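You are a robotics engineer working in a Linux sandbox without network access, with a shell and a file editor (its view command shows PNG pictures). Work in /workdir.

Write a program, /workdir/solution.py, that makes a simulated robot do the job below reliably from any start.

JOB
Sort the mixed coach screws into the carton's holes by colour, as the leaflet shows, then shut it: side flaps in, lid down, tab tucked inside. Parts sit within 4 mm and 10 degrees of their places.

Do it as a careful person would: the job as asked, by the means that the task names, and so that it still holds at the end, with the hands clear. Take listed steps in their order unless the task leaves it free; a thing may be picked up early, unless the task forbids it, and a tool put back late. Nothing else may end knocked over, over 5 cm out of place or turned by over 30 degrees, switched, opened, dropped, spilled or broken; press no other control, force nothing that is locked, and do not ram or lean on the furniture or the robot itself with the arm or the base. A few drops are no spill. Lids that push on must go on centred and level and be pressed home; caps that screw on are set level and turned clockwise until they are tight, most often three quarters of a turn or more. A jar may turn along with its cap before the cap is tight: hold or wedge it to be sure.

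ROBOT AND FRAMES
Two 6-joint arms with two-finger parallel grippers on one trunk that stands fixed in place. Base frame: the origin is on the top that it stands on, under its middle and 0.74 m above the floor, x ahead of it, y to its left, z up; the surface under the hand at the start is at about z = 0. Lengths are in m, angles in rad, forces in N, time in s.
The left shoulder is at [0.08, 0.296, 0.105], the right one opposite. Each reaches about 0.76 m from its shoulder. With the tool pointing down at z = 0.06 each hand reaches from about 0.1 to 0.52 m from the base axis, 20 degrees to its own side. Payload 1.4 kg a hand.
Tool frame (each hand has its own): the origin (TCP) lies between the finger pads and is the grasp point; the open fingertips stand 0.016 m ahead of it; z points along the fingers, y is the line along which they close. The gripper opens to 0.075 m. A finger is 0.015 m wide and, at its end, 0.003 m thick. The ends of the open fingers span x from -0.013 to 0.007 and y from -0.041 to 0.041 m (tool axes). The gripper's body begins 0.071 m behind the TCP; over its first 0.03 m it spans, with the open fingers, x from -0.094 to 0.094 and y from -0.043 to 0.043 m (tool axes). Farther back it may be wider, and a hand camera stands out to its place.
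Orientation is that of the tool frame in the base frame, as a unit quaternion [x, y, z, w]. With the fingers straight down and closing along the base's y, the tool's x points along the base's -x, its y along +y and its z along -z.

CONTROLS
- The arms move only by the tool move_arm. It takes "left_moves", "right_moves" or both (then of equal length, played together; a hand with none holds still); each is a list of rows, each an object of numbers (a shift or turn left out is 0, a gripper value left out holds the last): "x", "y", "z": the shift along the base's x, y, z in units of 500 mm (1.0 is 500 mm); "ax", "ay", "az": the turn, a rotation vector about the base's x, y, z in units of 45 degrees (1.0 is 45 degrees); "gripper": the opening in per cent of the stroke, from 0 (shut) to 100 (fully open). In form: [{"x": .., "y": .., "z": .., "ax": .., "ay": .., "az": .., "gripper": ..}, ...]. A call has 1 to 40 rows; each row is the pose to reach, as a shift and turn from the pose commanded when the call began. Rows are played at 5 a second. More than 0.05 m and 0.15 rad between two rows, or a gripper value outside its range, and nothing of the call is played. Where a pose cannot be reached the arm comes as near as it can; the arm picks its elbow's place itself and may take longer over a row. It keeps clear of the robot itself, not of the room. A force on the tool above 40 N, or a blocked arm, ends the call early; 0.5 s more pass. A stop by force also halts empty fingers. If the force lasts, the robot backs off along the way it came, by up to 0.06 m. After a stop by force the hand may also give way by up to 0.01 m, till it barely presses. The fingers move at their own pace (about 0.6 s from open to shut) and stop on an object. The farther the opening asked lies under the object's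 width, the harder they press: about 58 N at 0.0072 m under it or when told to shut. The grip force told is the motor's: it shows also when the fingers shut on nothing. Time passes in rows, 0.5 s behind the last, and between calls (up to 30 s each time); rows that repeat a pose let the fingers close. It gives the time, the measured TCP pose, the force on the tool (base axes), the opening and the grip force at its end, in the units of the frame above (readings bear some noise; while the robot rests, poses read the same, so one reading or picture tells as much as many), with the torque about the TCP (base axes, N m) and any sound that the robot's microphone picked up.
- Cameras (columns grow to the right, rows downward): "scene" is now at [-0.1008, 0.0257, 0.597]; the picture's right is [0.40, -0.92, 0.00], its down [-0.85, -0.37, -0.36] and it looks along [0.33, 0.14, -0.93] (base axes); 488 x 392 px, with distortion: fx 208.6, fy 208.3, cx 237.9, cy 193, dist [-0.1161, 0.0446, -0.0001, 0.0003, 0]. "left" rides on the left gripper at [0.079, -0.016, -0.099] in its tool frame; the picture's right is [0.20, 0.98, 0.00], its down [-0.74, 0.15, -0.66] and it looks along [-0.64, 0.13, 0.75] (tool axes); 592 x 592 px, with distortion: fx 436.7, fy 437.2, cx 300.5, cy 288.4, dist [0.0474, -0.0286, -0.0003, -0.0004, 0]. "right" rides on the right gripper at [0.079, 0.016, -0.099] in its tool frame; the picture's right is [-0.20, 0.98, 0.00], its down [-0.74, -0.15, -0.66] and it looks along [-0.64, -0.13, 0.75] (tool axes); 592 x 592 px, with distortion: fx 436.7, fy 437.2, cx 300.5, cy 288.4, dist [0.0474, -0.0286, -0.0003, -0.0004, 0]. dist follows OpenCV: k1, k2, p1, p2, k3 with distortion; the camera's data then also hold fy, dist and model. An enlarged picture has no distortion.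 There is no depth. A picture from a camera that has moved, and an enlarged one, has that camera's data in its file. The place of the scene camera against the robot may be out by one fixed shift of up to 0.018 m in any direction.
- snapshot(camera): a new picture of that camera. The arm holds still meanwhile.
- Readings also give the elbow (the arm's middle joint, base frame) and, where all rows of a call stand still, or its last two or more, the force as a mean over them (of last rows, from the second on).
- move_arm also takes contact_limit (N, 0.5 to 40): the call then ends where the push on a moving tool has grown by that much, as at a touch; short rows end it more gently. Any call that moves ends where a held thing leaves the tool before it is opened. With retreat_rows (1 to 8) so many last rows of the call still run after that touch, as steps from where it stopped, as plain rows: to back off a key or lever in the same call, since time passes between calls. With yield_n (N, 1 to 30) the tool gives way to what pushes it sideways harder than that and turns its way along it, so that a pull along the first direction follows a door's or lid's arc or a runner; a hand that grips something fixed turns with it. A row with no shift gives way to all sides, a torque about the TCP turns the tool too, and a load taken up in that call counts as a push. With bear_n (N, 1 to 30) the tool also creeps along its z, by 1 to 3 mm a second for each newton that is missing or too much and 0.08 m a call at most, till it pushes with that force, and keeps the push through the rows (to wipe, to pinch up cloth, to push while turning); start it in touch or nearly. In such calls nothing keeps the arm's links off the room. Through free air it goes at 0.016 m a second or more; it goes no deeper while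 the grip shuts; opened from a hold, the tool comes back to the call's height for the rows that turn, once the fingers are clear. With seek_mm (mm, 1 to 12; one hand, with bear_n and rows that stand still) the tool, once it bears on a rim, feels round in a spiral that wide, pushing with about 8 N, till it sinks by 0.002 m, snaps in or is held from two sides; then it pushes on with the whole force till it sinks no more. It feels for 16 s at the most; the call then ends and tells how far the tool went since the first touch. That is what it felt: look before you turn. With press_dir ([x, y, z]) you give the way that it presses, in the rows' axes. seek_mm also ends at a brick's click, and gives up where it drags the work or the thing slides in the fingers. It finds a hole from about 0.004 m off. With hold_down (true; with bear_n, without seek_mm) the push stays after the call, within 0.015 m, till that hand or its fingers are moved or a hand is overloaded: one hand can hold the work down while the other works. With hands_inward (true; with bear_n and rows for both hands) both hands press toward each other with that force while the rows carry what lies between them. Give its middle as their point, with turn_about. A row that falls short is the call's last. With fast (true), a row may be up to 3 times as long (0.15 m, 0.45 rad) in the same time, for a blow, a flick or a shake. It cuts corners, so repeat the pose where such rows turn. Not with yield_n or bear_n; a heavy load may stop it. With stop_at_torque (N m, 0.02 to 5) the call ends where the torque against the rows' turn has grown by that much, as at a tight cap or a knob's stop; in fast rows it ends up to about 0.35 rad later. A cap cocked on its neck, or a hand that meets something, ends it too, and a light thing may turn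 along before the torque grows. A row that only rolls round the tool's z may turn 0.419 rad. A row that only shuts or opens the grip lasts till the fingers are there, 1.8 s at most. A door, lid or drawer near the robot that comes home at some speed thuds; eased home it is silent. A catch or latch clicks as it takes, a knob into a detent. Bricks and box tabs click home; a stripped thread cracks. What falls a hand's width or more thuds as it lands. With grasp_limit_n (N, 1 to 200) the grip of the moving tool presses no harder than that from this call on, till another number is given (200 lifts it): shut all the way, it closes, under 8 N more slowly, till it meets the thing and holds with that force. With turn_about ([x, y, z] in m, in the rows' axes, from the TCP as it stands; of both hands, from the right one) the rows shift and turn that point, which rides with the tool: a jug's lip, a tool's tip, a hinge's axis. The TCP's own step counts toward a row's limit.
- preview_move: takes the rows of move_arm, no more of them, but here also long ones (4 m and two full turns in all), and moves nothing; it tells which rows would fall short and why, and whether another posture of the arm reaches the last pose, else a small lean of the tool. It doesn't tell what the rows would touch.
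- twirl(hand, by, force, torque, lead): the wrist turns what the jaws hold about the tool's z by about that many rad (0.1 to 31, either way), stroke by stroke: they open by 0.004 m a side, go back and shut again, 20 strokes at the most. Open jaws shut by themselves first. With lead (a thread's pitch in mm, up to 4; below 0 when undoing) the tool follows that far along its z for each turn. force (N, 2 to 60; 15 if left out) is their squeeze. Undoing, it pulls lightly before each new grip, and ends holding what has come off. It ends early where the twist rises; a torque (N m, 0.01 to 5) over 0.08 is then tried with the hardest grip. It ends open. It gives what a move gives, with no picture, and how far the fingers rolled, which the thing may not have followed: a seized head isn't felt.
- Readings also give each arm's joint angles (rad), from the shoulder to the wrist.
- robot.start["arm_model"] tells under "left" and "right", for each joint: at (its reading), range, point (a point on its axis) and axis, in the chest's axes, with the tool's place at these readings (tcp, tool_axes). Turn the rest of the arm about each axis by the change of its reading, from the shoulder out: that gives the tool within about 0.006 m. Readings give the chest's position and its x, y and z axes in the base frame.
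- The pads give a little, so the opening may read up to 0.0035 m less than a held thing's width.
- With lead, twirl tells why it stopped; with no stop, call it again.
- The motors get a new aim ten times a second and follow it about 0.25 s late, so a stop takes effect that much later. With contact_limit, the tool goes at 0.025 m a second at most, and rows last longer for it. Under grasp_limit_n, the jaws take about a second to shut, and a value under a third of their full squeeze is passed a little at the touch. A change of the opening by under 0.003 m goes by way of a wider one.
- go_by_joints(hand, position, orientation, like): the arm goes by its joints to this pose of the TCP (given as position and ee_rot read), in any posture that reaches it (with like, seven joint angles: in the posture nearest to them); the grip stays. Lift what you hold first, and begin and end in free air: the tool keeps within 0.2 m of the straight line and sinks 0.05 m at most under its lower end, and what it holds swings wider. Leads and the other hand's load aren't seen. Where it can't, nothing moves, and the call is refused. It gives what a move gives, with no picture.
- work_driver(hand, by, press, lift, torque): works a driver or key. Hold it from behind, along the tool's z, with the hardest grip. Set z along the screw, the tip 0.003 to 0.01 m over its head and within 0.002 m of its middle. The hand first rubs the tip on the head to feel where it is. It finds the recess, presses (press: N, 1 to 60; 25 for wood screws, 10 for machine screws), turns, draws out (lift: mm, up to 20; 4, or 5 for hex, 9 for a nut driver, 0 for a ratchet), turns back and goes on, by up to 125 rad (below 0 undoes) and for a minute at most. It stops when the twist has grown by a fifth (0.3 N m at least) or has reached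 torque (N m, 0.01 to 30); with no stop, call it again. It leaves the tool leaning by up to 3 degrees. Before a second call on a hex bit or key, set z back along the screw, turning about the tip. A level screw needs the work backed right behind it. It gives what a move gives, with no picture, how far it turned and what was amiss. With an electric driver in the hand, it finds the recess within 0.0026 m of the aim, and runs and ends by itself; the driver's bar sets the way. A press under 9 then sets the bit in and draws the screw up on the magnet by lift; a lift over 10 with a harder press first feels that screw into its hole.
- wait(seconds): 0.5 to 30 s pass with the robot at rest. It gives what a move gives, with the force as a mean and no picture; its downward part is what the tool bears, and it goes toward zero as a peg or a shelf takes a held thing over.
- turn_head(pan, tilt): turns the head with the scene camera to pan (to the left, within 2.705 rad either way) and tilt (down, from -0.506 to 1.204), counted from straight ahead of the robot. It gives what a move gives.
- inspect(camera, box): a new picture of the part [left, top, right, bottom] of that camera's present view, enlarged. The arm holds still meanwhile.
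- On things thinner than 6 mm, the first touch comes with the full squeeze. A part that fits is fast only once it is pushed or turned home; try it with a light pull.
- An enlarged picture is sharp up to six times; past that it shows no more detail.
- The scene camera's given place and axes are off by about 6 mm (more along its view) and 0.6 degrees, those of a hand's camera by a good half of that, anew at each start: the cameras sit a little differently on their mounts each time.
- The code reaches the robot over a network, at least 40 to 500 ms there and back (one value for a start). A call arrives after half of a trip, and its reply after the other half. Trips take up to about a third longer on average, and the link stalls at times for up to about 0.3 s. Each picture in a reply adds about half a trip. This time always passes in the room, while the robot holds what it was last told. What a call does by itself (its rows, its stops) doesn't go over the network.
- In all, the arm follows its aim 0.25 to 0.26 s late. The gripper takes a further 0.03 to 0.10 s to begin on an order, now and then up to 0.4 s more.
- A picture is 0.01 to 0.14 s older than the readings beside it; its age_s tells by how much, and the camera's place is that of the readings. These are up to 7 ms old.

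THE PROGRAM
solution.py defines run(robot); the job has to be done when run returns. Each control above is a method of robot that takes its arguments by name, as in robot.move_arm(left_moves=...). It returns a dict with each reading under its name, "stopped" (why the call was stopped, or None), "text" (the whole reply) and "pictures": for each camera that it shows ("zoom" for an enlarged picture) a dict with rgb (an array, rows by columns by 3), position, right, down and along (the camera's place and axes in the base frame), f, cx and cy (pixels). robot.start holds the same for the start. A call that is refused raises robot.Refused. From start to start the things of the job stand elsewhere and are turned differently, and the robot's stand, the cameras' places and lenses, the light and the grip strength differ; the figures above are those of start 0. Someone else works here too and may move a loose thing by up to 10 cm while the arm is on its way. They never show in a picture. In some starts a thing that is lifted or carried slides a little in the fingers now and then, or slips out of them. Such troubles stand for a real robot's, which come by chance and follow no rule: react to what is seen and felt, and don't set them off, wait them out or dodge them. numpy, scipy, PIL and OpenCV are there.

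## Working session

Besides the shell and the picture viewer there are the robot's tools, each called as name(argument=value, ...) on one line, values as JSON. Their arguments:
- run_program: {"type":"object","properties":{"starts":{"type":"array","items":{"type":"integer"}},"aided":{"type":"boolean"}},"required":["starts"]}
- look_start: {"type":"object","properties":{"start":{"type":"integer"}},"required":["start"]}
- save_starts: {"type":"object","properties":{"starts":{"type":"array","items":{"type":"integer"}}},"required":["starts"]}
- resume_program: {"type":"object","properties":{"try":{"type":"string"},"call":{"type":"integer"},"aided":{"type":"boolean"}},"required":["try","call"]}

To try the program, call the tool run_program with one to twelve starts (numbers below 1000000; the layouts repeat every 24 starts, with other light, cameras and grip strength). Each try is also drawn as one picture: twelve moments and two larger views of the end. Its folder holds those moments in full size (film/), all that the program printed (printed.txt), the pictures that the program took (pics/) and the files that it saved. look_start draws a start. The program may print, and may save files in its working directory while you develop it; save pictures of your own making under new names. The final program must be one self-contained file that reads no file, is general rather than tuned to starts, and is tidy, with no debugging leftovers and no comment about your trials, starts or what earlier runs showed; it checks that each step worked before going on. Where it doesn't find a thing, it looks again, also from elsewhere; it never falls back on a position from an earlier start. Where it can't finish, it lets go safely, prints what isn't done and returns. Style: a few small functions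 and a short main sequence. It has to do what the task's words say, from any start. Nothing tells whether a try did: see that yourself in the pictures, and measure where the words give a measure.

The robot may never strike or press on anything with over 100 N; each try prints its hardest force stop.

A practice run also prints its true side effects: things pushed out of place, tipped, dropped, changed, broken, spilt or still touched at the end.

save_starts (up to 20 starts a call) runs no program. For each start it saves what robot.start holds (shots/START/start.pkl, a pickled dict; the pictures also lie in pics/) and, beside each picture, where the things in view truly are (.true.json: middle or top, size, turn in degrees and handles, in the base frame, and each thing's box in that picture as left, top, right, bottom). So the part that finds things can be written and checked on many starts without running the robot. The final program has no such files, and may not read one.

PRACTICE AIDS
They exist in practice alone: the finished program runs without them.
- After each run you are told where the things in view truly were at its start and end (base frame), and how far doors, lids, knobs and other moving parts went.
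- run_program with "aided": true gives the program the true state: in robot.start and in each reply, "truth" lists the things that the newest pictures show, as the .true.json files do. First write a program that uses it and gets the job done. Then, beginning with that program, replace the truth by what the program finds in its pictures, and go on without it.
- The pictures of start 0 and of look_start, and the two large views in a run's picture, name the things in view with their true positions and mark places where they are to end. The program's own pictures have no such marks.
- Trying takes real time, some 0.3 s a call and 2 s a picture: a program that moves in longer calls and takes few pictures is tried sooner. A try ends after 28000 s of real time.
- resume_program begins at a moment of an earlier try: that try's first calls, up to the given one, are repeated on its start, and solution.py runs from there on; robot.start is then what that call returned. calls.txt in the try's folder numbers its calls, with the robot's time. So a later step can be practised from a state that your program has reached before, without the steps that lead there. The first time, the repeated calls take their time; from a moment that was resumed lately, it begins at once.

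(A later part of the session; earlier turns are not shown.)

View /workdir/runs/002_start1/pics/000_scene.png

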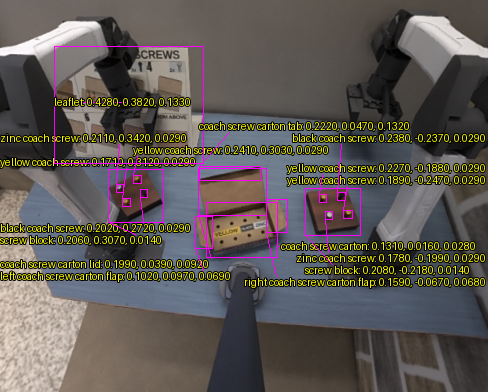

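```bash
cd /workdir; mkdir -p dev; cat > dev/tab.py <<'E'
import json,pickle,numpy as np,cv2,glob
ims=[]
for s in range(28):
    st=pickle.load(open(f'shots/{s}/start.pkl','rb'))
    T={}
    for c in ['scene','left','right']:
        for t in json.load(open(f'shots/{s}/pics/000_{c}.true.json'))['things']:
            T[(t['name'],tuple(t['centre']))]=t
    print('START',s,'L',st['left_position'],'R',st['right_position'],'head',st['head pan, tilt'],'cam',st['pictures']['scene']['position'],st['pictures']['scene']['f'],st['pictures']['scene']['rgb'].shape,st['pictures']['left']['f'],st['pictures']['left']['rgb'].shape)
    for k,t in sorted(T.items()):
        if 'screw' in t['name'] and 'carton' not in t['name'] and 'block' not in t['name']: continue
        print('   ',t['name'],t['centre'],t.get('size',''),t.get('yaw',''),t.get('now',''))
    print('    ',[(t['name'].split()[0],t['centre'][:2]) for k,t in sorted(T.items()) if t['name'].endswith('coach screw')])
    ims.append(cv2.resize(st['pictures']['scene']['rgb'],(488,392)))
for k in range(2):
    m=np.vstack([np.hstack(ims[k*12+4*r:k*12+4*r+4]) for r in range(3)])
    cv2.imwrite(f'dev/m{k}.png',m[:,:,::-1])
E
python3 dev/tab.py
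```

```text
START 0 L [0.2976, 0.2432, 0.1309] R [0.3983, -0.2967, 0.1109] head [0.41, 1.201] cam [-0.1008  0.0257  0.597 ] 208.6 (392, 488, 3) 436.7 (592, 592, 3)
    coach screw carton [0.175, 0.14, 0.028] [0.15, 0.09, 0.056] -73.0 
    coach screw carton lid [0.244, 0.161, 0.092]   128.0
    coach screw carton tab [0.267, 0.168, 0.132]   36.0
    leaflet [0.419, 0.425, 0.133] [0.42, 0.193, 0.265] -99.0 
    left coach screw carton flap [0.15, 0.222, 0.069]   132.0
    right coach screw carton flap [0.2, 0.056, 0.068]   138.0
    screw block [0.194, -0.034, 0.014] [0.11, 0.11, 0.028] -79.0 
    screw block [0.197, 0.396, 0.014] [0.11, 0.11, 0.028] -66.0 
     [('black', [0.223, -0.054]), ('yellow', [0.174, -0.063]), ('yellow', [0.214, -0.004]), ('yellow', [0.23, 0.384]), ('zinc', [0.165, -0.014])]
START 1 L [0.3061, 0.297, 0.1258] R [0.3983, -0.2965, 0.1202] head [0.089, 1.054] cam [-0.0824  0.007   0.6073] 251.8 (392, 488, 3) 436.7 (592, 592, 3)
    coach screw carton [0.131, 0.016, 0.028] [0.15, 0.09, 0.056] -71.0 
    coach screw carton lid [0.199, 0.039, 0.092]   128.0
    coach screw carton tab [0.222, 0.047, 0.132]   36.0
    leaflet [0.428, 0.382, 0.133] [0.42, 0.193, 0.265] -88.0 
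    left coach screw carton flap [0.102, 0.097, 0.069]   132.0
    right coach screw carton flap [0.159, -0.067, 0.068]   138.0
    screw block [0.206, 0.307, 0.014] [0.11, 0.11, 0.028] -53.0 
    screw block [0.208, -0.218, 0.014] [0.11, 0.11, 0.028] -78.0 
     [('black', [0.202, 0.272]), ('black', [0.238, -0.237]), ('yellow', [0.171, 0.312]), ('yellow', [0.189, -0.247]), ('yellow', [0.227, -0.188]), ('yellow', [0.241, 0.303]), ('zinc', [0.178, -0.199]), ('zinc', [0.211, 0.342])]
START 2 L [0.3049, 0.2971, 0.1312] R [0.397, -0.2971, 0.1261] head [0.229, 1.091] cam [-0.0872  0.0169  0.6046] 275.7 (392, 488, 3) 436.7 (592, 592, 3)
    coach screw carton [0.178, 0.186, 0.028] [0.15, 0.09, 0.056] -80.0 
    coach screw carton lid [0.249, 0.199, 0.092]   128.0
    coach screw carton tab [0.273, 0.203, 0.132]   36.0
    leaflet [0.429, 0.338, 0.133] [0.42, 0.193, 0.265] -86.0 
    left coach screw carton flap [0.163, 0.271, 0.069]   132.0
    right coach screw carton flap [0.194, 0.1, 0.068]   138.0
    screw block [0.211, 0.357, 0.014] [0.11, 0.11, 0.028] -116.0 
    screw block [0.247, -0.098, 0.014] [0.11, 0.11, 0.028] -53.0 
     [('black', [0.177, 0.345]), ('black', [0.282, -0.103]), ('yellow', [0.199, 0.39]), ('yellow', [0.223, 0.323]), ('yellow', [0.242, -0.133]), ('yellow', [0.252, -0.063]), ('zinc', [0.212, -0.092]), ('zinc', [0.244, 0.368])]
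START 3 L [0.3054, 0.297, 0.127] R [0.3981, -0.2969, 0.1201] head [0.471, 1.033] cam [-0.0889  0.0362  0.609 ] 215.2 (392, 488, 3) 436.7 (592, 592, 3)
    coach screw carton [0.19, 0.147, 0.028] [0.15, 0.09, 0.056] -85.0 
    coach screw carton lid [0.262, 0.153, 0.092]   128.0
    coach screw carton tab [0.286, 0.155, 0.132]   36.0
    leaflet [0.424, 0.346, 0.133] [0.42, 0.193, 0.265] -91.0 
    left coach screw carton flap [0.183, 0.233, 0.069]   132.0
    right coach screw carton flap [0.197, 0.06, 0.068]   138.0
    screw block [0.152, -0.055, 0.014] [0.11, 0.11, 0.028] -74.0 
    screw block [0.246, 0.312, 0.014] [0.11, 0.11, 0.028] -80.0 
     [('black', [0.183, -0.072]), ('black', [0.226, 0.283]), ('yellow', [0.135, -0.086]), ('yellow', [0.169, -0.024]), ('yellow', [0.217, 0.332]), ('yellow', [0.275, 0.292]), ('zinc', [0.121, -0.038]), ('zinc', [0.267, 0.341])]
START 4 L [0.3061, 0.2975, 0.1307] R [0.3994, -0.297, 0.1276] head [0.457, 1.19] cam [-0.1012  0.0288  0.5976] 228.1 (392, 488, 3) 436.7 (592, 592, 3)
    coach screw carton [0.183, 0.137, 0.028] [0.15, 0.09, 0.056] -88.0 
    coach screw carton lid [0.255, 0.14, 0.092]   128.0
    coach screw carton tab [0.279, 0.141, 0.132]   36.0
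    leaflet [0.43, 0.351, 0.133] [0.42, 0.193, 0.265] -87.0 
    left coach screw carton flap [0.179, 0.223, 0.069]   132.0
    right coach screw carton flap [0.186, 0.05, 0.068]   138.0
    screw block [0.221, -0.134, 0.014] [0.11, 0.11, 0.028] -64.0 
    screw block [0.231, 0.427, 0.014] [0.11, 0.11, 0.028] -104.0 
     [('black', [0.255, -0.146]), ('yellow', [0.21, -0.168]), ('yellow', [0.233, -0.101]), ('yellow', [0.249, 0.397]), ('zinc', [0.188, -0.123]), ('zinc', [0.261, 0.446])]
START 5 L [0.3058, 0.2972, 0.1275] R [0.3984, -0.2967, 0.1203] head [-0.159, 0.955] cam [-0.0748 -0.0136  0.6155] 210.2 (392, 488, 3) 436.7 (592, 592, 3)
    coach screw carton [0.215, 0.052, 0.028] [0.15, 0.09, 0.056] -90.0 
    coach screw carton lid [0.287, 0.051, 0.092]   128.0
    coach screw carton tab [0.311, 0.051, 0.132]   36.0
    leaflet [0.435, 0.271, 0.133] [0.42, 0.193, 0.265] -94.0 
    left coach screw carton flap [0.216, 0.138, 0.069]   132.0
    right coach screw carton flap [0.214, -0.036, 0.068]   138.0
    screw block [0.205, 0.219, 0.014] [0.11, 0.11, 0.028] -104.0 
    screw block [0.257, -0.13, 0.014] [0.11, 0.11, 0.028] -63.0 
     [('black', [0.175, 0.2]), ('yellow', [0.186, 0.249]), ('yellow', [0.223, 0.189]), ('zinc', [0.235, 0.237])]
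START 6 L [0.306, 0.2972, 0.1204] R [0.3978, -0.2969, 0.1206] head [0.234, 0.946] cam [-0.0755  0.0201  0.6163] 241.3 (392, 488, 3) 436.7 (592, 592, 3)
    coach screw carton [0.205, 0.175, 0.028] [0.15, 0.09, 0.056] -119.0 
    coach screw carton lid [0.268, 0.14, 0.092]   128.0
    coach screw carton tab [0.289, 0.129, 0.132]   36.0
    leaflet [0.431, 0.458, 0.133] [0.42, 0.193, 0.265] -90.0 
    left coach screw carton flap [0.246, 0.251, 0.069]   132.0
    right coach screw carton flap [0.162, 0.099, 0.068]   138.0
    screw block [0.149, -0.031, 0.014] [0.11, 0.11, 0.028] -112.0 
    screw block [0.236, 0.377, 0.014] [0.11, 0.11, 0.028] -120.0 
     [('black', [0.163, -0.064]), ('black', [0.202, 0.368]), ('yellow', [0.117, -0.045]), ('yellow', [0.182, -0.017]), ('yellow', [0.227, 0.411]), ('yellow', [0.245, 0.343]), ('zinc', [0.135, 0.001]), ('zinc', [0.27, 0.386])]
START 7 L [0.3054, 0.2975, 0.1271] R [0.398, -0.2969, 0.1204] head [0.199, 1.077] cam [-0.0855  0.015   0.6056] 242.6 (392, 488, 3) 436.7 (592, 592, 3)
    coach screw carton [0.213, 0.132, 0.028] [0.15, 0.09, 0.056] -84.0 
    coach screw carton lid [0.284, 0.139, 0.092]   128.0
    coach screw carton tab [0.309, 0.141, 0.132]   36.0
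    leaflet [0.413, 0.343, 0.133] [0.42, 0.193, 0.265] -90.0 
    left coach screw carton flap [0.204, 0.217, 0.069]   132.0
    right coach screw carton flap [0.221, 0.045, 0.068]   138.0
    screw block [0.201, 0.335, 0.014] [0.11, 0.11, 0.028] -85.0 
    screw block [0.204, -0.142, 0.014] [0.11, 0.11, 0.028] -118.0 
     [('black', [0.178, 0.308]), ('black', [0.215, -0.175]), ('yellow', [0.171, -0.152]), ('yellow', [0.228, 0.312]), ('yellow', [0.238, -0.131]), ('zinc', [0.194, -0.108]), ('zinc', [0.224, 0.362])]
START 8 L [0.307, 0.2973, 0.117] R [0.3977, -0.2973, 0.121] head [0.134, 1.009] cam [-0.0789  0.0109  0.611 ] 253.5 (392, 488, 3) 436.7 (592, 592, 3)
    coach screw carton [0.146, 0.111, 0.028] [0.15, 0.09, 0.056] -96.0 
    coach screw carton lid [0.217, 0.104, 0.092]   128.0
    coach screw carton tab [0.242, 0.101, 0.132]   36.0
    leaflet [0.434, 0.383, 0.133] [0.42, 0.193, 0.265] -90.0 
    left coach screw carton flap [0.154, 0.197, 0.069]   132.0
    right coach screw carton flap [0.137, 0.024, 0.068]   138.0
    screw block [0.184, -0.066, 0.014] [0.11, 0.11, 0.028] -121.0 
    screw block [0.224, 0.31, 0.014] [0.11, 0.11, 0.028] -123.0 
     [('black', [0.19, 0.303]), ('black', [0.192, -0.1]), ('yellow', [0.149, -0.074]), ('yellow', [0.217, 0.345]), ('yellow', [0.218, -0.058]), ('yellow', [0.231, 0.276]), ('zinc', [0.175, -0.032]), ('zinc', [0.259, 0.317])]
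START 9 L [0.3067, 0.2973, 0.1187] R [0.3977, -0.297, 0.1192] head [0.466, 1.009] cam [-0.0869  0.0368  0.611 ] 212.9 (392, 488, 3) 436.7 (592, 592, 3)
    coach screw carton [0.16, 0.153, 0.028] [0.15, 0.09, 0.056] -110.0 
    coach screw carton lid [0.228, 0.128, 0.092]   128.0
    coach screw carton tab [0.251, 0.12, 0.132]   36.0
    leaflet [0.434, 0.436, 0.133] [0.42, 0.193, 0.265] -91.0 
    left coach screw carton flap [0.19, 0.234, 0.069]   132.0
    right coach screw carton flap [0.13, 0.071, 0.068]   138.0
    screw block [0.176, -0.136, 0.014] [0.11, 0.11, 0.028] -57.0 
    screw block [0.228, 0.365, 0.014] [0.11, 0.11, 0.028] -112.0 
     [('black', [0.211, -0.144]), ('yellow', [0.169, -0.171]), ('yellow', [0.183, -0.102]), ('yellow', [0.242, 0.332]), ('zinc', [0.141, -0.129]), ('zinc', [0.261, 0.379])]
START 10 L [0.3055, 0.2972, 0.1268] R [0.3981, -0.2975, 0.1201] head [0.539, 1.018] cam [-0.0904  0.0416  0.6103] 212.1 (392, 488, 3) 436.7 (592, 592, 3)
    coach screw carton [0.187, 0.148, 0.028] [0.15, 0.09, 0.056] -87.0 
    coach screw carton lid [0.259, 0.152, 0.092]   128.0
    coach screw carton tab [0.284, 0.154, 0.132]   36.0
    leaflet [0.43, 0.428, 0.133] [0.42, 0.193, 0.265] -91.0 
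    left coach screw carton flap [0.183, 0.234, 0.069]   132.0
    right coach screw carton flap [0.192, 0.061, 0.068]   138.0
    screw block [0.186, 0.379, 0.014] [0.11, 0.11, 0.028] -81.0 
    screw block [0.295, -0.091, 0.014] [0.11, 0.11, 0.028] -100.0 
     [('black', [0.315, -0.12]), ('yellow', [0.266, -0.111]), ('yellow', [0.323, -0.07]), ('zinc', [0.274, -0.062])]
START 11 L [0.3049, 0.2974, 0.1356] R [0.3971, -0.2969, 0.1209] head [0.089, 0.97] cam [-0.0754  0.0075  0.6142] 260.3 (392, 488, 3) 436.7 (592, 592, 3)
    coach screw carton [0.148, 0.041, 0.028] [0.15, 0.09, 0.056] -91.0 
    coach screw carton lid [0.22, 0.041, 0.092]   128.0
    coach screw carton tab [0.244, 0.04, 0.132]   36.0
    leaflet [0.445, 0.265, 0.133] [0.42, 0.193, 0.265] -90.0 
    left coach screw carton flap [0.149, 0.127, 0.069]   132.0
    right coach screw carton flap [0.147, -0.046, 0.068]   138.0
    screw block [0.206, -0.203, 0.014] [0.11, 0.11, 0.028] -78.0 
    screw block [0.233, 0.295, 0.014] [0.11, 0.11, 0.028] -94.0 
     [('black', [0.206, 0.272]), ('black', [0.236, -0.222]), ('yellow', [0.187, -0.233]), ('yellow', [0.21, 0.322]), ('yellow', [0.225, -0.173]), ('yellow', [0.256, 0.268]), ('zinc', [0.177, -0.184]), ('zinc', [0.26, 0.318])]
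START 12 L [0.3063, 0.2975, 0.1207] R [0.3979, -0.2968, 0.12] head [0.131, 1.131] cam [-0.0895  0.0093  0.6016] 266.8 (392, 488, 3) 436.7 (592, 592, 3)
    coach screw carton [0.137, 0.065, 0.028] [0.15, 0.09, 0.056] -98.0 
    coach screw carton lid [0.208, 0.056, 0.092]   128.0
    coach screw carton tab [0.232, 0.053, 0.132]   36.0
    leaflet [0.437, 0.269, 0.133] [0.42, 0.193, 0.265] -86.0 
    left coach screw carton flap [0.148, 0.151, 0.069]   132.0
    right coach screw carton flap [0.125, -0.021, 0.068]   138.0
    screw block [0.221, 0.347, 0.014] [0.11, 0.11, 0.028] -107.0 
    screw block [0.223, -0.228, 0.014] [0.11, 0.11, 0.028] -58.0 
     [('black', [0.19, 0.331]), ('black', [0.258, -0.235]), ('yellow', [0.205, 0.379]), ('yellow', [0.216, -0.262]), ('yellow', [0.231, -0.193]), ('yellow', [0.237, 0.316]), ('zinc', [0.189, -0.22]), ('zinc', [0.252, 0.364])]
START 13 L [0.3085, 0.2977, 0.1166] R [0.3977, -0.2972, 0.1215] head [0.218, 0.986] cam [-0.0783  0.0181  0.6129] 230.7 (392, 488, 3) 436.7 (592, 592, 3)
    coach screw carton [0.167, 0.109, 0.028] [0.15, 0.09, 0.056] -95.0 
    coach screw carton lid [0.239, 0.103, 0.092]   128.0
    coach screw carton tab [0.263, 0.101, 0.132]   36.0
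    leaflet [0.45, 0.407, 0.133] [0.42, 0.193, 0.265] -90.0 
    left coach screw carton flap [0.174, 0.195, 0.069]   132.0
    right coach screw carton flap [0.161, 0.022, 0.068]   138.0
    screw block [0.149, -0.123, 0.014] [0.11, 0.11, 0.028] -112.0 
    screw block [0.265, 0.411, 0.014] [0.11, 0.11, 0.028] -85.0 
     [('black', [0.162, -0.156]), ('black', [0.242, 0.384]), ('yellow', [0.116, -0.137]), ('yellow', [0.181, -0.109]), ('yellow', [0.292, 0.389]), ('zinc', [0.135, -0.091]), ('zinc', [0.288, 0.438])]
START 14 L [0.3072, 0.2968, 0.1166] R [0.3978, -0.2974, 0.1203] head [0.501, 1.021] cam [-0.0891  0.0388  0.61  ] 246.2 (392, 488, 3) 436.7 (592, 592, 3)
    coach screw carton [0.124, 0.098, 0.028] [0.15, 0.09, 0.056] -73.0 
    coach screw carton lid [0.192, 0.119, 0.092]   128.0
    coach screw carton tab [0.216, 0.126, 0.132]   36.0
    leaflet [0.451, 0.341, 0.133] [0.42, 0.193, 0.265] -90.0 
    left coach screw carton flap [0.098, 0.18, 0.069]   132.0
    right coach screw carton flap [0.149, 0.014, 0.068]   138.0
    screw block [0.148, -0.089, 0.014] [0.11, 0.11, 0.028] -94.0 
    screw block [0.243, 0.293, 0.014] [0.11, 0.11, 0.028] -114.0 
     [('black', [0.171, -0.115]), ('black', [0.21, 0.28]), ('yellow', [0.121, -0.112]), ('yellow', [0.175, -0.065]), ('yellow', [0.231, 0.326]), ('yellow', [0.256, 0.26]), ('zinc', [0.125, -0.062]), ('zinc', [0.276, 0.305])]
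START 15 L [0.1677, 0.5486, 0.1224] R [0.3975, -0.2967, 0.1084] head [0.513, 1.138] cam [-0.0986  0.0345  0.6012] 281.1 (392, 488, 3) 436.7 (592, 592, 3)
    coach screw carton [0.178, 0.154, 0.028] [0.15, 0.09, 0.056] -82.0 
    coach screw carton lid [0.25, 0.164, 0.091]   129.3
    coach screw carton tab [0.274, 0.168, 0.131]   31.6
    leaflet [0.361, 0.335, 0.133] [0.42, 0.193, 0.265] -94.0 
    left coach screw carton flap [0.165, 0.239, 0.069]   132.0
    right coach screw carton flap [0.19, 0.067, 0.068]   138.0
    screw block [0.167, 0.448, 0.014] [0.11, 0.11, 0.028] -98.0 
    screw block [0.255, -0.04, 0.014] [0.11, 0.11, 0.028] -72.0 
     [('black', [0.139, 0.426]), ('black', [0.286, -0.056]), ('yellow', [0.146, 0.476]), ('yellow', [0.188, 0.419]), ('yellow', [0.239, -0.072]), ('yellow', [0.271, -0.009]), ('zinc', [0.196, 0.469]), ('zinc', [0.223, -0.024])]
START 16 L [0.1177, 0.5659, 0.128] R [0.3974, -0.2972, 0.1215] head [0.365, 1.154] cam [-0.0956  0.0245  0.6   ] 281.1 (392, 488, 3) 436.7 (592, 592, 3)
    coach screw carton [0.2, 0.159, 0.028] [0.15, 0.09, 0.056] -112.0 
    coach screw carton lid [0.267, 0.132, 0.092]   128.0
    coach screw carton tab [0.289, 0.123, 0.132]   36.0
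    leaflet [0.415, 0.398, 0.133] [0.42, 0.193, 0.265] -88.0 
    left coach screw carton flap [0.232, 0.239, 0.069]   132.0
    right coach screw carton flap [0.167, 0.078, 0.068]   138.0
    screw block [0.147, 0.452, 0.014] [0.11, 0.11, 0.028] -59.0 
    screw block [0.184, -0.132, 0.014] [0.11, 0.11, 0.028] -105.0 
     [('black', [0.202, -0.162]), ('yellow', [0.113, 0.461]), ('yellow', [0.154, -0.15]), ('yellow', [0.181, 0.444]), ('yellow', [0.215, -0.114]), ('zinc', [0.156, 0.487]), ('zinc', [0.167, -0.101])]
START 17 L [0.2367, 0.4617, 0.1232] R [0.3993, -0.2971, 0.1262] head [0.243, 0.997] cam [-0.0797  0.0199  0.612 ] 235.0 (392, 488, 3) 436.7 (592, 592, 3)
    coach screw carton [0.146, 0.102, 0.028] [0.15, 0.09, 0.056] -102.0 
    coach screw carton lid [0.216, 0.087, 0.092]   128.0
    coach screw carton tab [0.24, 0.082, 0.132]   36.0
    leaflet [0.371, 0.344, 0.133] [0.42, 0.193, 0.265] -84.0 
    left coach screw carton flap [0.163, 0.186, 0.069]   132.0
    right coach screw carton flap [0.128, 0.017, 0.068]   138.0
    screw block [0.165, -0.129, 0.014] [0.11, 0.11, 0.028] -121.0 
    screw block [0.174, 0.377, 0.014] [0.11, 0.11, 0.028] -91.0 
     [('black', [0.173, -0.163]), ('yellow', [0.13, -0.137]), ('yellow', [0.199, -0.12]), ('yellow', [0.199, 0.351]), ('zinc', [0.156, -0.094]), ('zinc', [0.2, 0.401])]
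START 18 L [0.0837, 0.5589, 0.132] R [0.3979, -0.2969, 0.121] head [0.349, 1.201] cam [-0.0994  0.022   0.597 ] 246.8 (392, 488, 3) 436.7 (592, 592, 3)
    coach screw carton [0.181, 0.177, 0.028] [0.15, 0.09, 0.056] -109.0 
    coach screw carton lid [0.249, 0.153, 0.092]   128.0
    leaflet [0.402, 0.465, 0.133] [0.42, 0.193, 0.265] -96.0 
    left coach screw carton flap [0.209, 0.258, 0.069]   132.0
    screw block [0.122, -0.072, 0.014] [0.11, 0.11, 0.028] -87.0 
    screw block [0.169, 0.459, 0.014] [0.11, 0.11, 0.028] -55.0 
     [('black', [0.149, -0.095]), ('black', [0.163, 0.424]), ('yellow', [0.099, -0.098]), ('yellow', [0.134, 0.465]), ('yellow', [0.146, -0.046]), ('yellow', [0.204, 0.453]), ('zinc', [0.096, -0.048])]
START 19 L [0.304, 0.2971, 0.141] R [0.3973, -0.2972, 0.1244] head [0.293, 1.161] cam [-0.0946  0.0196  0.5995] 281.0 (392, 488, 3) 436.7 (592, 592, 3)
    coach screw carton [0.188, 0.031, 0.028] [0.15, 0.09, 0.056] -70.0 
    coach screw carton lid [0.255, 0.056, 0.092]   128.0
    coach screw carton tab [0.278, 0.064, 0.132]   36.0
    leaflet [0.399, 0.333, 0.133] [0.42, 0.193, 0.265] -81.0 
    left coach screw carton flap [0.158, 0.112, 0.069]   132.0
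    right coach screw carton flap [0.217, -0.051, 0.068]   138.0
    screw block [0.185, 0.229, 0.014] [0.11, 0.11, 0.028] -75.0 
    screw block [0.28, -0.144, 0.014] [0.11, 0.11, 0.028] -69.0 
     [('black', [0.167, 0.198]), ('black', [0.312, -0.158]), ('yellow', [0.155, 0.246]), ('yellow', [0.216, 0.211]), ('yellow', [0.266, -0.176]), ('yellow', [0.294, -0.111]), ('zinc', [0.203, 0.259]), ('zinc', [0.248, -0.129])]
START 20 L [0.3054, 0.2977, 0.1266] R [0.3952, -0.297, 0.1229] head [0.145, 1.145] cam [-0.0909  0.0101  0.6007] 245.6 (392, 488, 3) 436.7 (592, 592, 3)
    coach screw carton [0.12, 0.091, 0.028] [0.15, 0.09, 0.056] -98.0 
    coach screw carton lid [0.191, 0.08, 0.092]   128.0
    coach screw carton tab [0.215, 0.077, 0.132]   36.0
    leaflet [0.416, 0.341, 0.133] [0.42, 0.193, 0.265] -92.0 
    left coach screw carton flap [0.132, 0.176, 0.069]   132.0
    right coach screw carton flap [0.107, 0.004, 0.068]   138.0
    screw block [0.213, -0.107, 0.014] [0.11, 0.11, 0.028] -62.0 
    screw block [0.215, 0.254, 0.014] [0.11, 0.11, 0.028] -100.0 
     [('black', [0.186, 0.234]), ('black', [0.247, -0.118]), ('yellow', [0.195, 0.283]), ('yellow', [0.202, -0.141]), ('yellow', [0.223, -0.074]), ('yellow', [0.236, 0.225]), ('zinc', [0.179, -0.097]), ('zinc', [0.244, 0.274])]
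START 21 L [0.3079, 0.2968, 0.1161] R [0.3978, -0.2971, 0.1198] head [0.244, 1.082] cam [-0.0867  0.0183  0.6052] 239.0 (392, 488, 3) 436.7 (592, 592, 3)
    coach screw carton [0.131, 0.071, 0.028] [0.15, 0.09, 0.056] -77.0 
    coach screw carton lid [0.201, 0.087, 0.092]   128.0
    coach screw carton tab [0.225, 0.092, 0.132]   36.0
    leaflet [0.437, 0.332, 0.133] [0.42, 0.193, 0.265] -92.0 
    left coach screw carton flap [0.112, 0.155, 0.069]   132.0
    right coach screw carton flap [0.15, -0.014, 0.068]   138.0
    screw block [0.24, 0.329, 0.014] [0.11, 0.11, 0.028] -119.0 
    screw block [0.242, -0.129, 0.014] [0.11, 0.11, 0.028] -104.0 
     [('black', [0.206, 0.319]), ('black', [0.26, -0.159]), ('yellow', [0.211, -0.147]), ('yellow', [0.23, 0.363]), ('yellow', [0.249, 0.295]), ('yellow', [0.272, -0.11]), ('zinc', [0.223, -0.098]), ('zinc', [0.274, 0.339])]
START 22 L [0.3078, 0.297, 0.1156] R [0.3979, -0.2966, 0.1195] head [0.138, 1.066] cam [-0.0839  0.0105  0.6063] 233.6 (392, 488, 3) 436.7 (592, 592, 3)
    coach screw carton [0.148, 0.111, 0.028] [0.15, 0.09, 0.056] -98.0 
    coach screw carton lid [0.22, 0.1, 0.092]   128.0
    coach screw carton tab [0.244, 0.097, 0.132]   36.0
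    leaflet [0.441, 0.342, 0.133] [0.42, 0.193, 0.265] -90.0 
    left coach screw carton flap [0.161, 0.196, 0.069]   132.0
    right coach screw carton flap [0.136, 0.024, 0.068]   138.0
    screw block [0.198, -0.194, 0.014] [0.11, 0.11, 0.028] -84.0 
    screw block [0.249, 0.316, 0.014] [0.11, 0.11, 0.028] -120.0 
     [('black', [0.215, 0.307]), ('black', [0.226, -0.216]), ('yellow', [0.176, -0.221]), ('yellow', [0.22, -0.166]), ('yellow', [0.24, 0.35]), ('yellow', [0.258, 0.282]), ('zinc', [0.171, -0.171]), ('zinc', [0.283, 0.325])]
START 23 L [0.2309, 0.5015, 0.1334] R [0.3976, -0.2974, 0.1213] head [0.459, 1.133] cam [-0.0964  0.0315  0.6015] 226.5 (392, 488, 3) 436.7 (592, 592, 3)
    coach screw carton [0.184, 0.106, 0.028] [0.15, 0.09, 0.056] -104.0 
    coach screw carton lid [0.254, 0.088, 0.092]   128.0
    coach screw carton tab [0.277, 0.083, 0.132]   36.0
    leaflet [0.4, 0.383, 0.133] [0.42, 0.193, 0.265] -82.0 
    left coach screw carton flap [0.204, 0.189, 0.069]   132.0
    right coach screw carton flap [0.163, 0.021, 0.068]   138.0
    screw block [0.16, -0.157, 0.014] [0.11, 0.11, 0.028] -56.0 
    screw block [0.192, 0.43, 0.014] [0.11, 0.11, 0.028] -77.0 
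     [('black', [0.195, -0.164]), ('yellow', [0.153, -0.191]), ('yellow', [0.167, -0.122]), ('yellow', [0.222, 0.411]), ('zinc', [0.126, -0.15]), ('zinc', [0.211, 0.46])]
START 24 L [0.298, 0.2432, 0.1311] R [0.398, -0.297, 0.1108] head [0.278, 1.121] cam [-0.0907  0.0197  0.6024] 232.4 (392, 488, 3) 436.7 (592, 592, 3)
    coach screw carton [0.175, 0.14, 0.028] [0.15, 0.09, 0.056] -73.0 
    coach screw carton lid [0.244, 0.161, 0.092]   128.0
    coach screw carton tab [0.267, 0.168, 0.132]   36.0
    leaflet [0.419, 0.425, 0.133] [0.42, 0.193, 0.265] -99.0 
    left coach screw carton flap [0.15, 0.222, 0.069]   132.0
    right coach screw carton flap [0.2, 0.056, 0.068]   138.0
    screw block [0.194, -0.034, 0.014] [0.11, 0.11, 0.028] -79.0 
    screw block [0.197, 0.396, 0.014] [0.11, 0.11, 0.028] -66.0 
     [('black', [0.184, 0.363]), ('black', [0.223, -0.054]), ('yellow', [0.174, -0.063]), ('yellow', [0.214, -0.004]), ('yellow', [0.23, 0.384]), ('zinc', [0.165, -0.014])]
START 25 L [0.3064, 0.2968, 0.126] R [0.398, -0.2967, 0.1201] head [0.054, 1.168] cam [-0.0925  0.0038  0.599 ] 254.0 (392, 488, 3) 436.7 (592, 592, 3)
    coach screw carton [0.131, 0.016, 0.028] [0.15, 0.09, 0.056] -71.0 
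    coach screw carton lid [0.199, 0.039, 0.092]   128.0
    coach screw carton tab [0.222, 0.047, 0.132]   36.0
    leaflet [0.428, 0.382, 0.133] [0.42, 0.193, 0.265] -88.0 
    left coach screw carton flap [0.102, 0.097, 0.069]   132.0
    right coach screw carton flap [0.159, -0.067, 0.068]   138.0
    screw block [0.206, 0.307, 0.014] [0.11, 0.11, 0.028] -53.0 
    screw block [0.208, -0.218, 0.014] [0.11, 0.11, 0.028] -78.0 
     [('black', [0.202, 0.272]), ('black', [0.238, -0.237]), ('yellow', [0.171, 0.312]), ('yellow', [0.189, -0.247]), ('yellow', [0.227, -0.188]), ('yellow', [0.241, 0.303]), ('zinc', [0.178, -0.199]), ('zinc', [0.211, 0.342])]
START 26 L [0.3047, 0.2973, 0.1311] R [0.3972, -0.2969, 0.1259] head [0.209, 1.021] cam [-0.0809  0.0169  0.61  ] 230.0 (392, 488, 3) 436.7 (592, 592, 3)
    coach screw carton [0.178, 0.186, 0.028] [0.15, 0.09, 0.056] -80.0 
    coach screw carton lid [0.249, 0.199, 0.092]   128.0
    coach screw carton tab [0.273, 0.203, 0.132]   36.0
    leaflet [0.429, 0.338, 0.133] [0.42, 0.193, 0.265] -86.0 
    left coach screw carton flap [0.163, 0.271, 0.069]   132.0
    right coach screw carton flap [0.194, 0.1, 0.068]   138.0
    screw block [0.211, 0.357, 0.014] [0.11, 0.11, 0.028] -116.0 
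    screw block [0.247, -0.098, 0.014] [0.11, 0.11, 0.028] -53.0 
     [('black', [0.177, 0.345]), ('black', [0.282, -0.103]), ('yellow', [0.199, 0.39]), ('yellow', [0.223, 0.323]), ('yellow', [0.242, -0.133]), ('yellow', [0.252, -0.063]), ('zinc', [0.212, -0.092]), ('zinc', [0.244, 0.368])]
START 27 L [0.3058, 0.2971, 0.1271] R [0.3978, -0.2972, 0.1204] head [0.223, 1.098] cam [-0.0877  0.0164  0.604 ] 269.4 (392, 488, 3) 436.7 (592, 592, 3)
    coach screw carton [0.19, 0.147, 0.028] [0.15, 0.09, 0.056] -85.0 
    coach screw carton lid [0.262, 0.153, 0.092]   128.0
    coach screw carton tab [0.286, 0.155, 0.132]   36.0
    leaflet [0.424, 0.346, 0.133] [0.42, 0.193, 0.265] -91.0 
    left coach screw carton flap [0.183, 0.233, 0.069]   132.0
    right coach screw carton flap [0.197, 0.06, 0.068]   138.0
    screw block [0.152, -0.055, 0.014] [0.11, 0.11, 0.028] -74.0 
    screw block [0.246, 0.312, 0.014] [0.11, 0.11, 0.028] -80.0 
     [('black', [0.183, -0.072]), ('black', [0.226, 0.283]), ('yellow', [0.135, -0.086]), ('yellow', [0.169, -0.024]), ('yellow', [0.217, 0.332]), ('yellow', [0.275, 0.292]), ('zinc', [0.121, -0.038]), ('zinc', [0.267, 0.341])]
```

View /workdir/dev/m0.png

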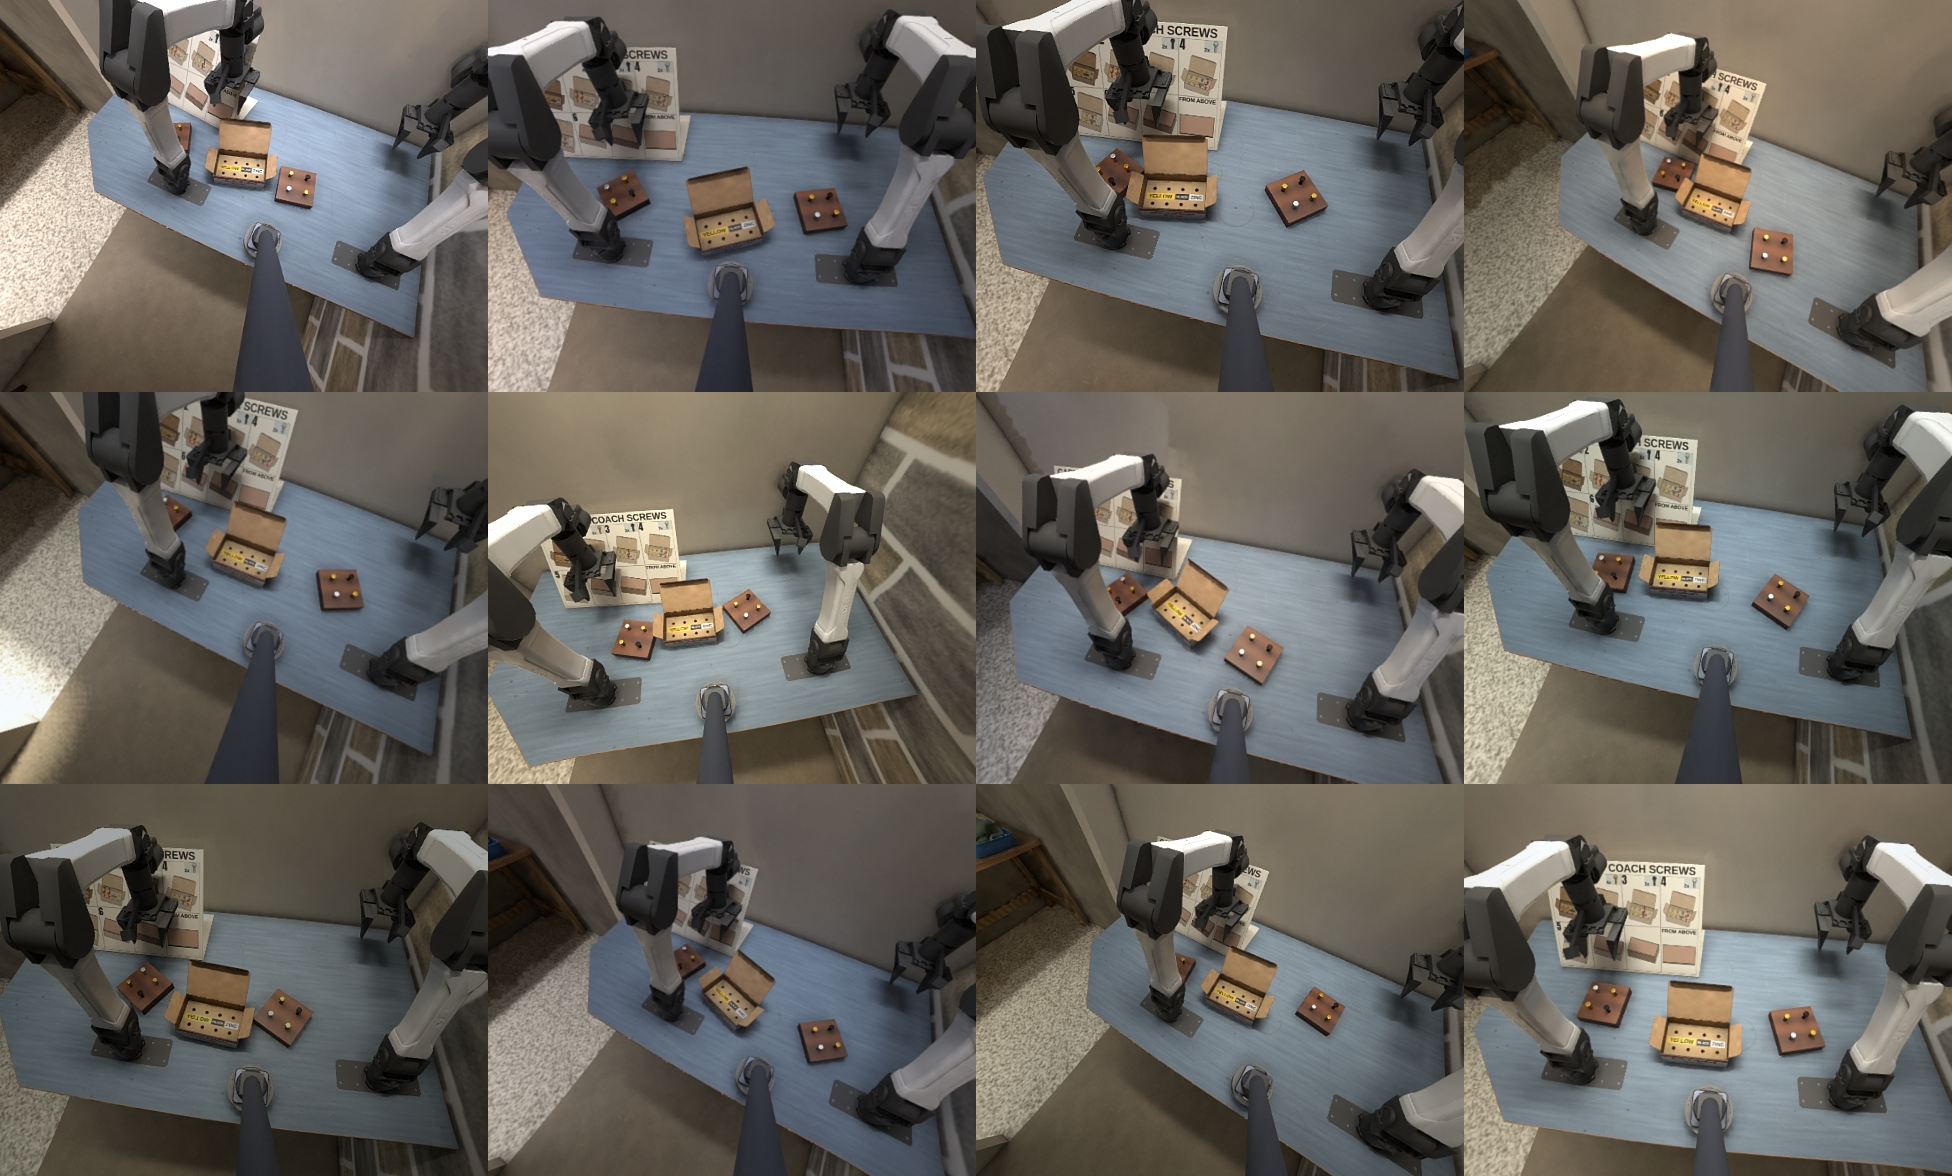

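View /workdir/dev/m1.png

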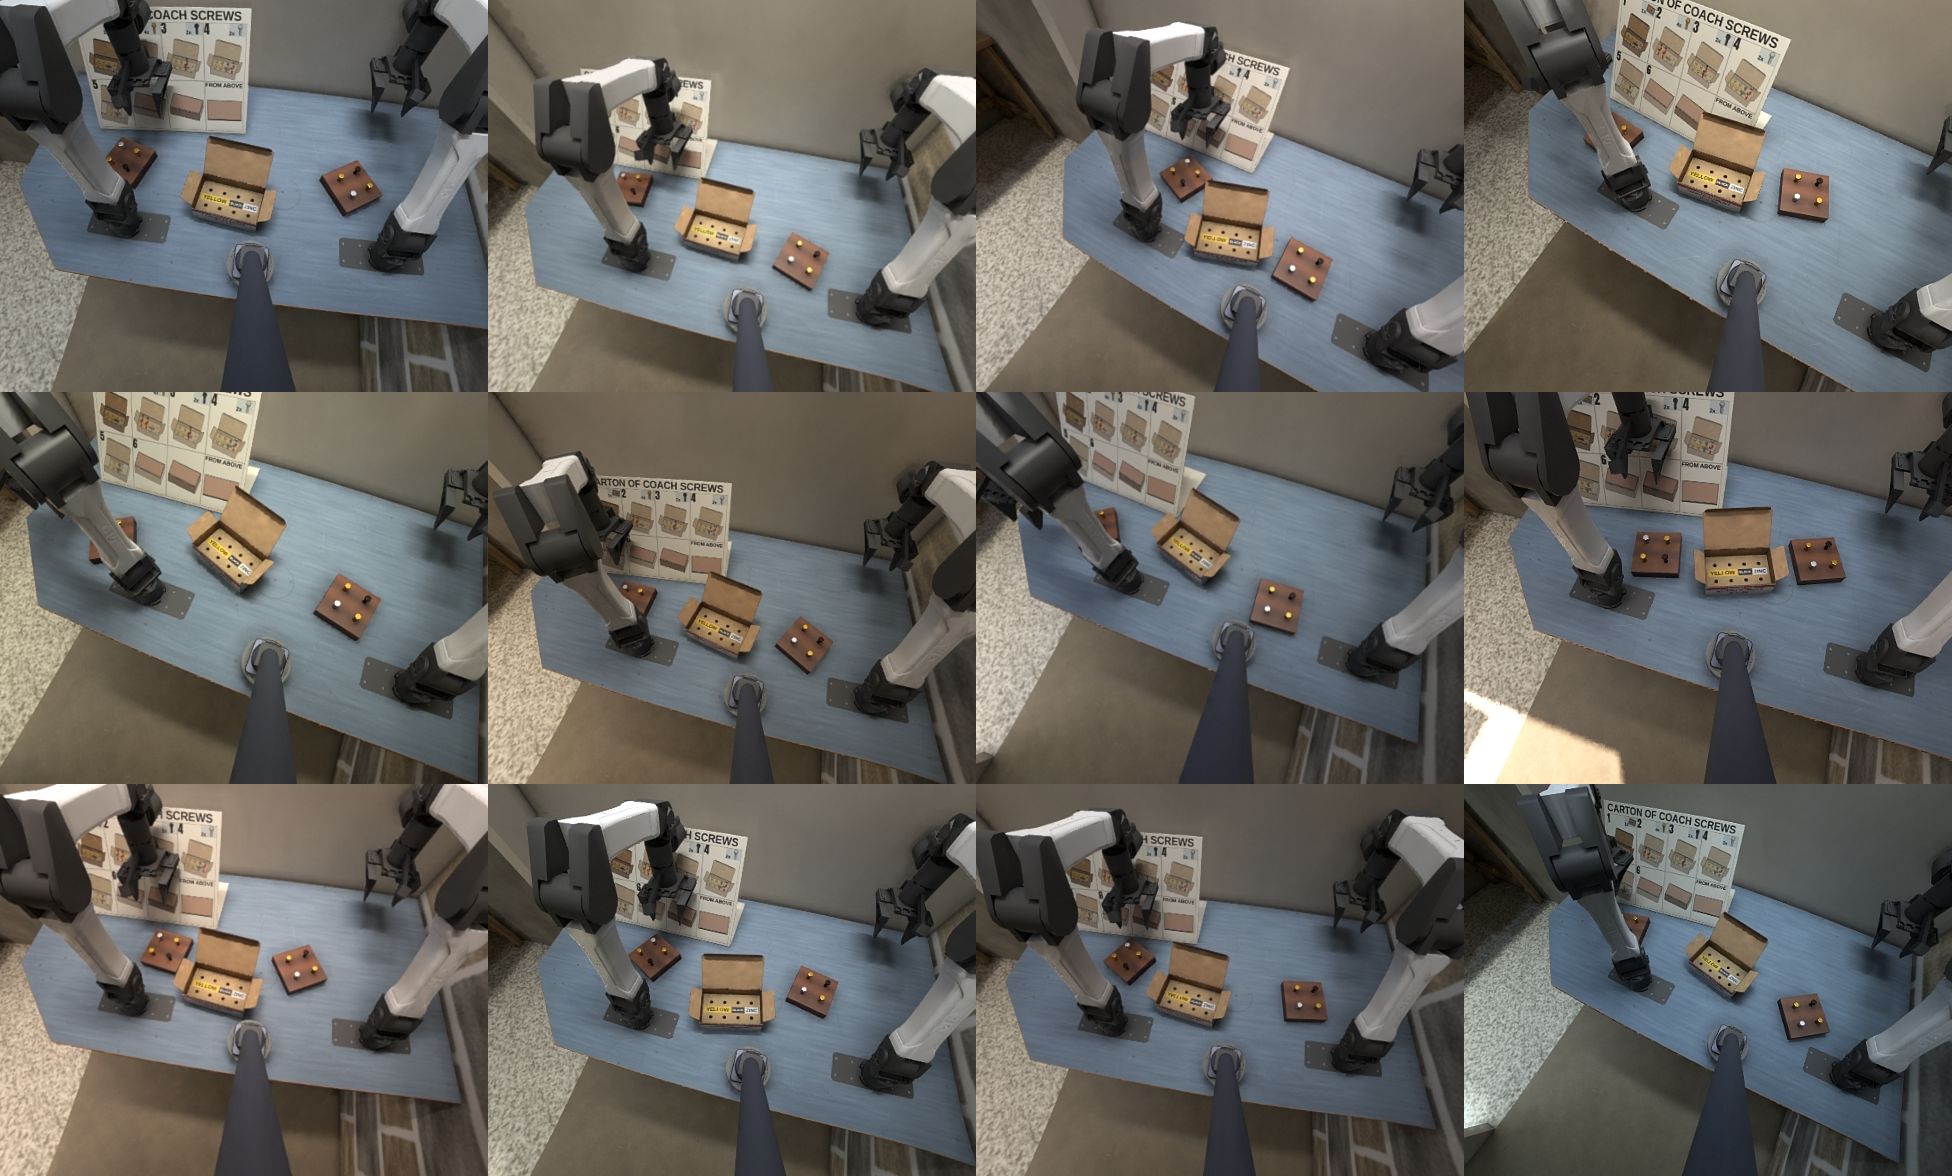

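```bash
cd /workdir; cat > solution.py <<'E'
import numpy as np, json
def run(robot):
    print(json.dumps(robot.start.get('truth'), default=str))
    r=robot.turn_head(pan=0.5,tilt=0.85)
    print(r['text'])
    for box in ([130,60,340,230],[130,60,240,150],[230,60,340,150],[130,130,240,220],[230,130,340,220],[190,190,330,320],[210,230,300,310],[300,230,380,320]):
        r=robot.inspect(camera='scene',box=box)
        z=r['pictures']['zoom']
        print({k:(v if k!='rgb' else v.shape) for k,v in z.items()}, r.keys())
    print([m for m in dir(robot)])
E
```

```text
(no output)
```

run_program(starts=[15], aided=true)

```text
start 15: the program ran to its end; ended at 4 s after 9 calls; force stops 0; side effects: none; picture: runs/004_start15/film.png
truly, at the start (base frame, m): coach screw carton middle [0.178, 0.154, 0.028], turned -82.0 degrees; yellow coach screw middle [0.146, 0.476, 0.029], turned -98.0 degrees; yellow coach screw middle [0.188, 0.419, 0.029], turned -98.0 degrees; yellow coach screw middle [0.239, -0.072, 0.029], turned -72.0 degrees; yellow coach screw middle [0.271, -0.009, 0.029], turned -72.0 degrees; black coach screw middle [0.139, 0.426, 0.029], turned -98.0 degrees; black coach screw middle [0.286, -0.056, 0.029], turned -72.0 degrees; zinc coach screw middle [0.196, 0.469, 0.029], turned -98.0 degrees; zinc coach screw middle [0.223, -0.024, 0.029], turned -72.0 degrees; screw block middle [0.167, 0.448, 0.014], turned -98.0 degrees; leaflet middle [0.361, 0.335, 0.133], turned -94.0 degrees; left coach screw carton flap middle [0.165, 0.239, 0.069], turned to 132.0 degrees (shut 0.0, open 200.0); screw block middle [0.255, -0.04, 0.014], turned -72.0 degrees; coach screw carton lid middle [0.25, 0.164, 0.091], turned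 to 129.3 degrees (shut 0.0, open 200.0); coach screw carton tab middle [0.274, 0.168, 0.131], turned to 31.6 degrees (shut 5.0, open 100.0); right coach screw carton flap middle [0.19, 0.067, 0.068], turned to 138.0 degrees (shut 0.0, open 200.0)
truly, at the end (base frame, m): coach screw carton middle [0.178, 0.154, 0.028], turned -82.0 degrees; yellow coach screw middle [0.146, 0.476, 0.029], turned -98.0 degrees; yellow coach screw middle [0.188, 0.419, 0.029], turned -98.0 degrees; yellow coach screw middle [0.239, -0.072, 0.029], turned -72.0 degrees; yellow coach screw middle [0.271, -0.009, 0.029], turned -72.0 degrees; black coach screw middle [0.139, 0.426, 0.029], turned -98.0 degrees; black coach screw middle [0.286, -0.056, 0.029], turned -72.0 degrees; zinc coach screw middle [0.196, 0.469, 0.029], turned -98.0 degrees; zinc coach screw middle [0.223, -0.024, 0.029], turned -72.0 degrees; screw block middle [0.167, 0.448, 0.014], turned -98.0 degrees; leaflet middle [0.361, 0.335, 0.133], turned -94.0 degrees; left coach screw carton flap middle [0.165, 0.239, 0.069], turned to 132.0 degrees (shut 0.0, open 200.0); screw block middle [0.255, -0.04, 0.014], turned -72.0 degrees; coach screw carton lid middle [0.25, 0.164, 0.091], turned to 129.3 degrees (shut 0.0, open 200.0); coach screw carton tab middle [0.274, 0.168, 0.131], turned to 31.6 degrees (shut 5.0, open 100.0); right coach screw carton flap middle [0.19, 0.067, 0.068], turned to 138.0 degrees (shut 0.0, open 200.0)
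truly, parts that move: left coach screw carton flap turns from 0 (shut) to 200 (open) degrees: 132 at the start, 132 to 132 on the way, 132 at the end; coach screw carton lid turns from 0 (shut) to 200 (open) degrees: 129.3 at the start, 129.3 to 129.3 on the way, 129.3 at the end; coach screw carton tab turns from 5 (shut) to 100 (open) degrees: 31.6 at the start, 31.6 to 31.6 on the way, 31.6 at the end; right coach screw carton flap turns from 0 (shut) to 200 (open) degrees: 138 at the start, 138 to 138 on the way, 138 at the end
3593, -0.6606]), 'along': array([ 0.58  ,  0.3162, -0.7507]), 'f': 1155.8, 'cx': 42.5, 'cy': 569.0, 'age_s': 0.037, 'rgb': (392, 488, 3)} dict_keys(['stopped', 'text', '4.11 times; it has an f, cx and cy of its own', 'truth', 'pictures'])
{'position': array([-0.0775,  0.0449,  0.625 ]), 'right': array([ 0.4786, -0.878 ,  0.    ]), 'down': array([-0.6591, -0.3593, -0.6606]), 'along': array([ 0.58  ,  0.3162, -0.7507]), 'f': 1196.3, 'cx': 474.3, 'cy': 274.4, 'age_s': 0.041, 'rgb': (392, 488, 3)} dict_keys(['stopped', 'text', '4.26 times; it has an f, cx and cy of its own', 'truth', 'pictures'])
{'position': array([-0.0775,  0.0449,  0.625 ]), 'right': array([ 0.4786, -0.878 ,  0.    ]), 'down': array([-0.6591, -0.3593, -0.6606]), 'along': array([ 0.58  ,  0.3162, -0.7507]), 'f': 1198.7, 'cx': 38.7, 'cy': 274.6, 'age_s': 0.034, 'rgb': (392, 488, 3)} dict_keys(['stopped', 'text', '4.26 times; it has an f, cx and cy of its own', 'truth', 'pictures'])
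{'position': array([-0.0775,  0.0449,  0.625 ]), 'right': array([ 0.4786, -0.878 ,  0.    ]), 'down': array([-0.6591, -0.3593, -0.6606]), 'along': array([ 0.58  ,  0.3162, -0.7507]), 'f': 817.2, 'cx': 177.0, 'cy': 8.7, 'age_s': 0.037, 'rgb': (392, 488, 3)} dict_keys(['stopped', 'text', '2.91 times; it has an f, cx and cy of its own', 'truth', 'pictures'])
{'position': array([-0.0775,  0.0449,  0.625 ]), 'right': array([ 0.4786, -0.878 ,  0.    ]), 'down': array([-0.6591, -0.3593, -0.6606]), 'along': array([ 0.58  ,  0.3162, -0.7507]), 'f': 1326.9, 'cx': 160.9, 'cy': -175.4, 'age_s': 0.031, 'rgb': (392, 488, 3)} dict_keys(['stopped', 'text', '4.72 times; it has an f, cx and cy of its own', 'truth', 'pictures'])
{'position': array([-0.0775,  0.0449,  0.625 ]), 'right': array([ 0.4786, -0.878 ,  0.    ]), 'down': array([-0.6591, -0.3593, -0.6606]), 'along': array([ 0.58  ,  0.3162, -0.7507]), 'f': 1145.0, 'cx': -187.3, 'cy': -152.1, 'age_s': 0.044, 'rgb': (392, 488, 3)} dict_keys(['stopped', 'text', '4.07 times; it has an f, cx and cy of its own', 'truth', 'pictures'])
['Refused', '__class__', '__delattr__', '__dict__', '__dir__', '__doc__', '__eq__', '__firstlineno__', '__format__', '__ge__', '__getattr__', '__getattribute__', '__getstate__', '__gt__', '__hash__', '__init__', '__init_subclass__', '__le__', '__lt__', '__module__', '__ne__', '__new__', '__reduce__', '__reduce_ex__', '__repr__', '__setattr__', '__sizeof__', '__static_attributes__', '__str__', '__subclasshook__', '__weakref__', '_answer', '_n', 'start']
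```

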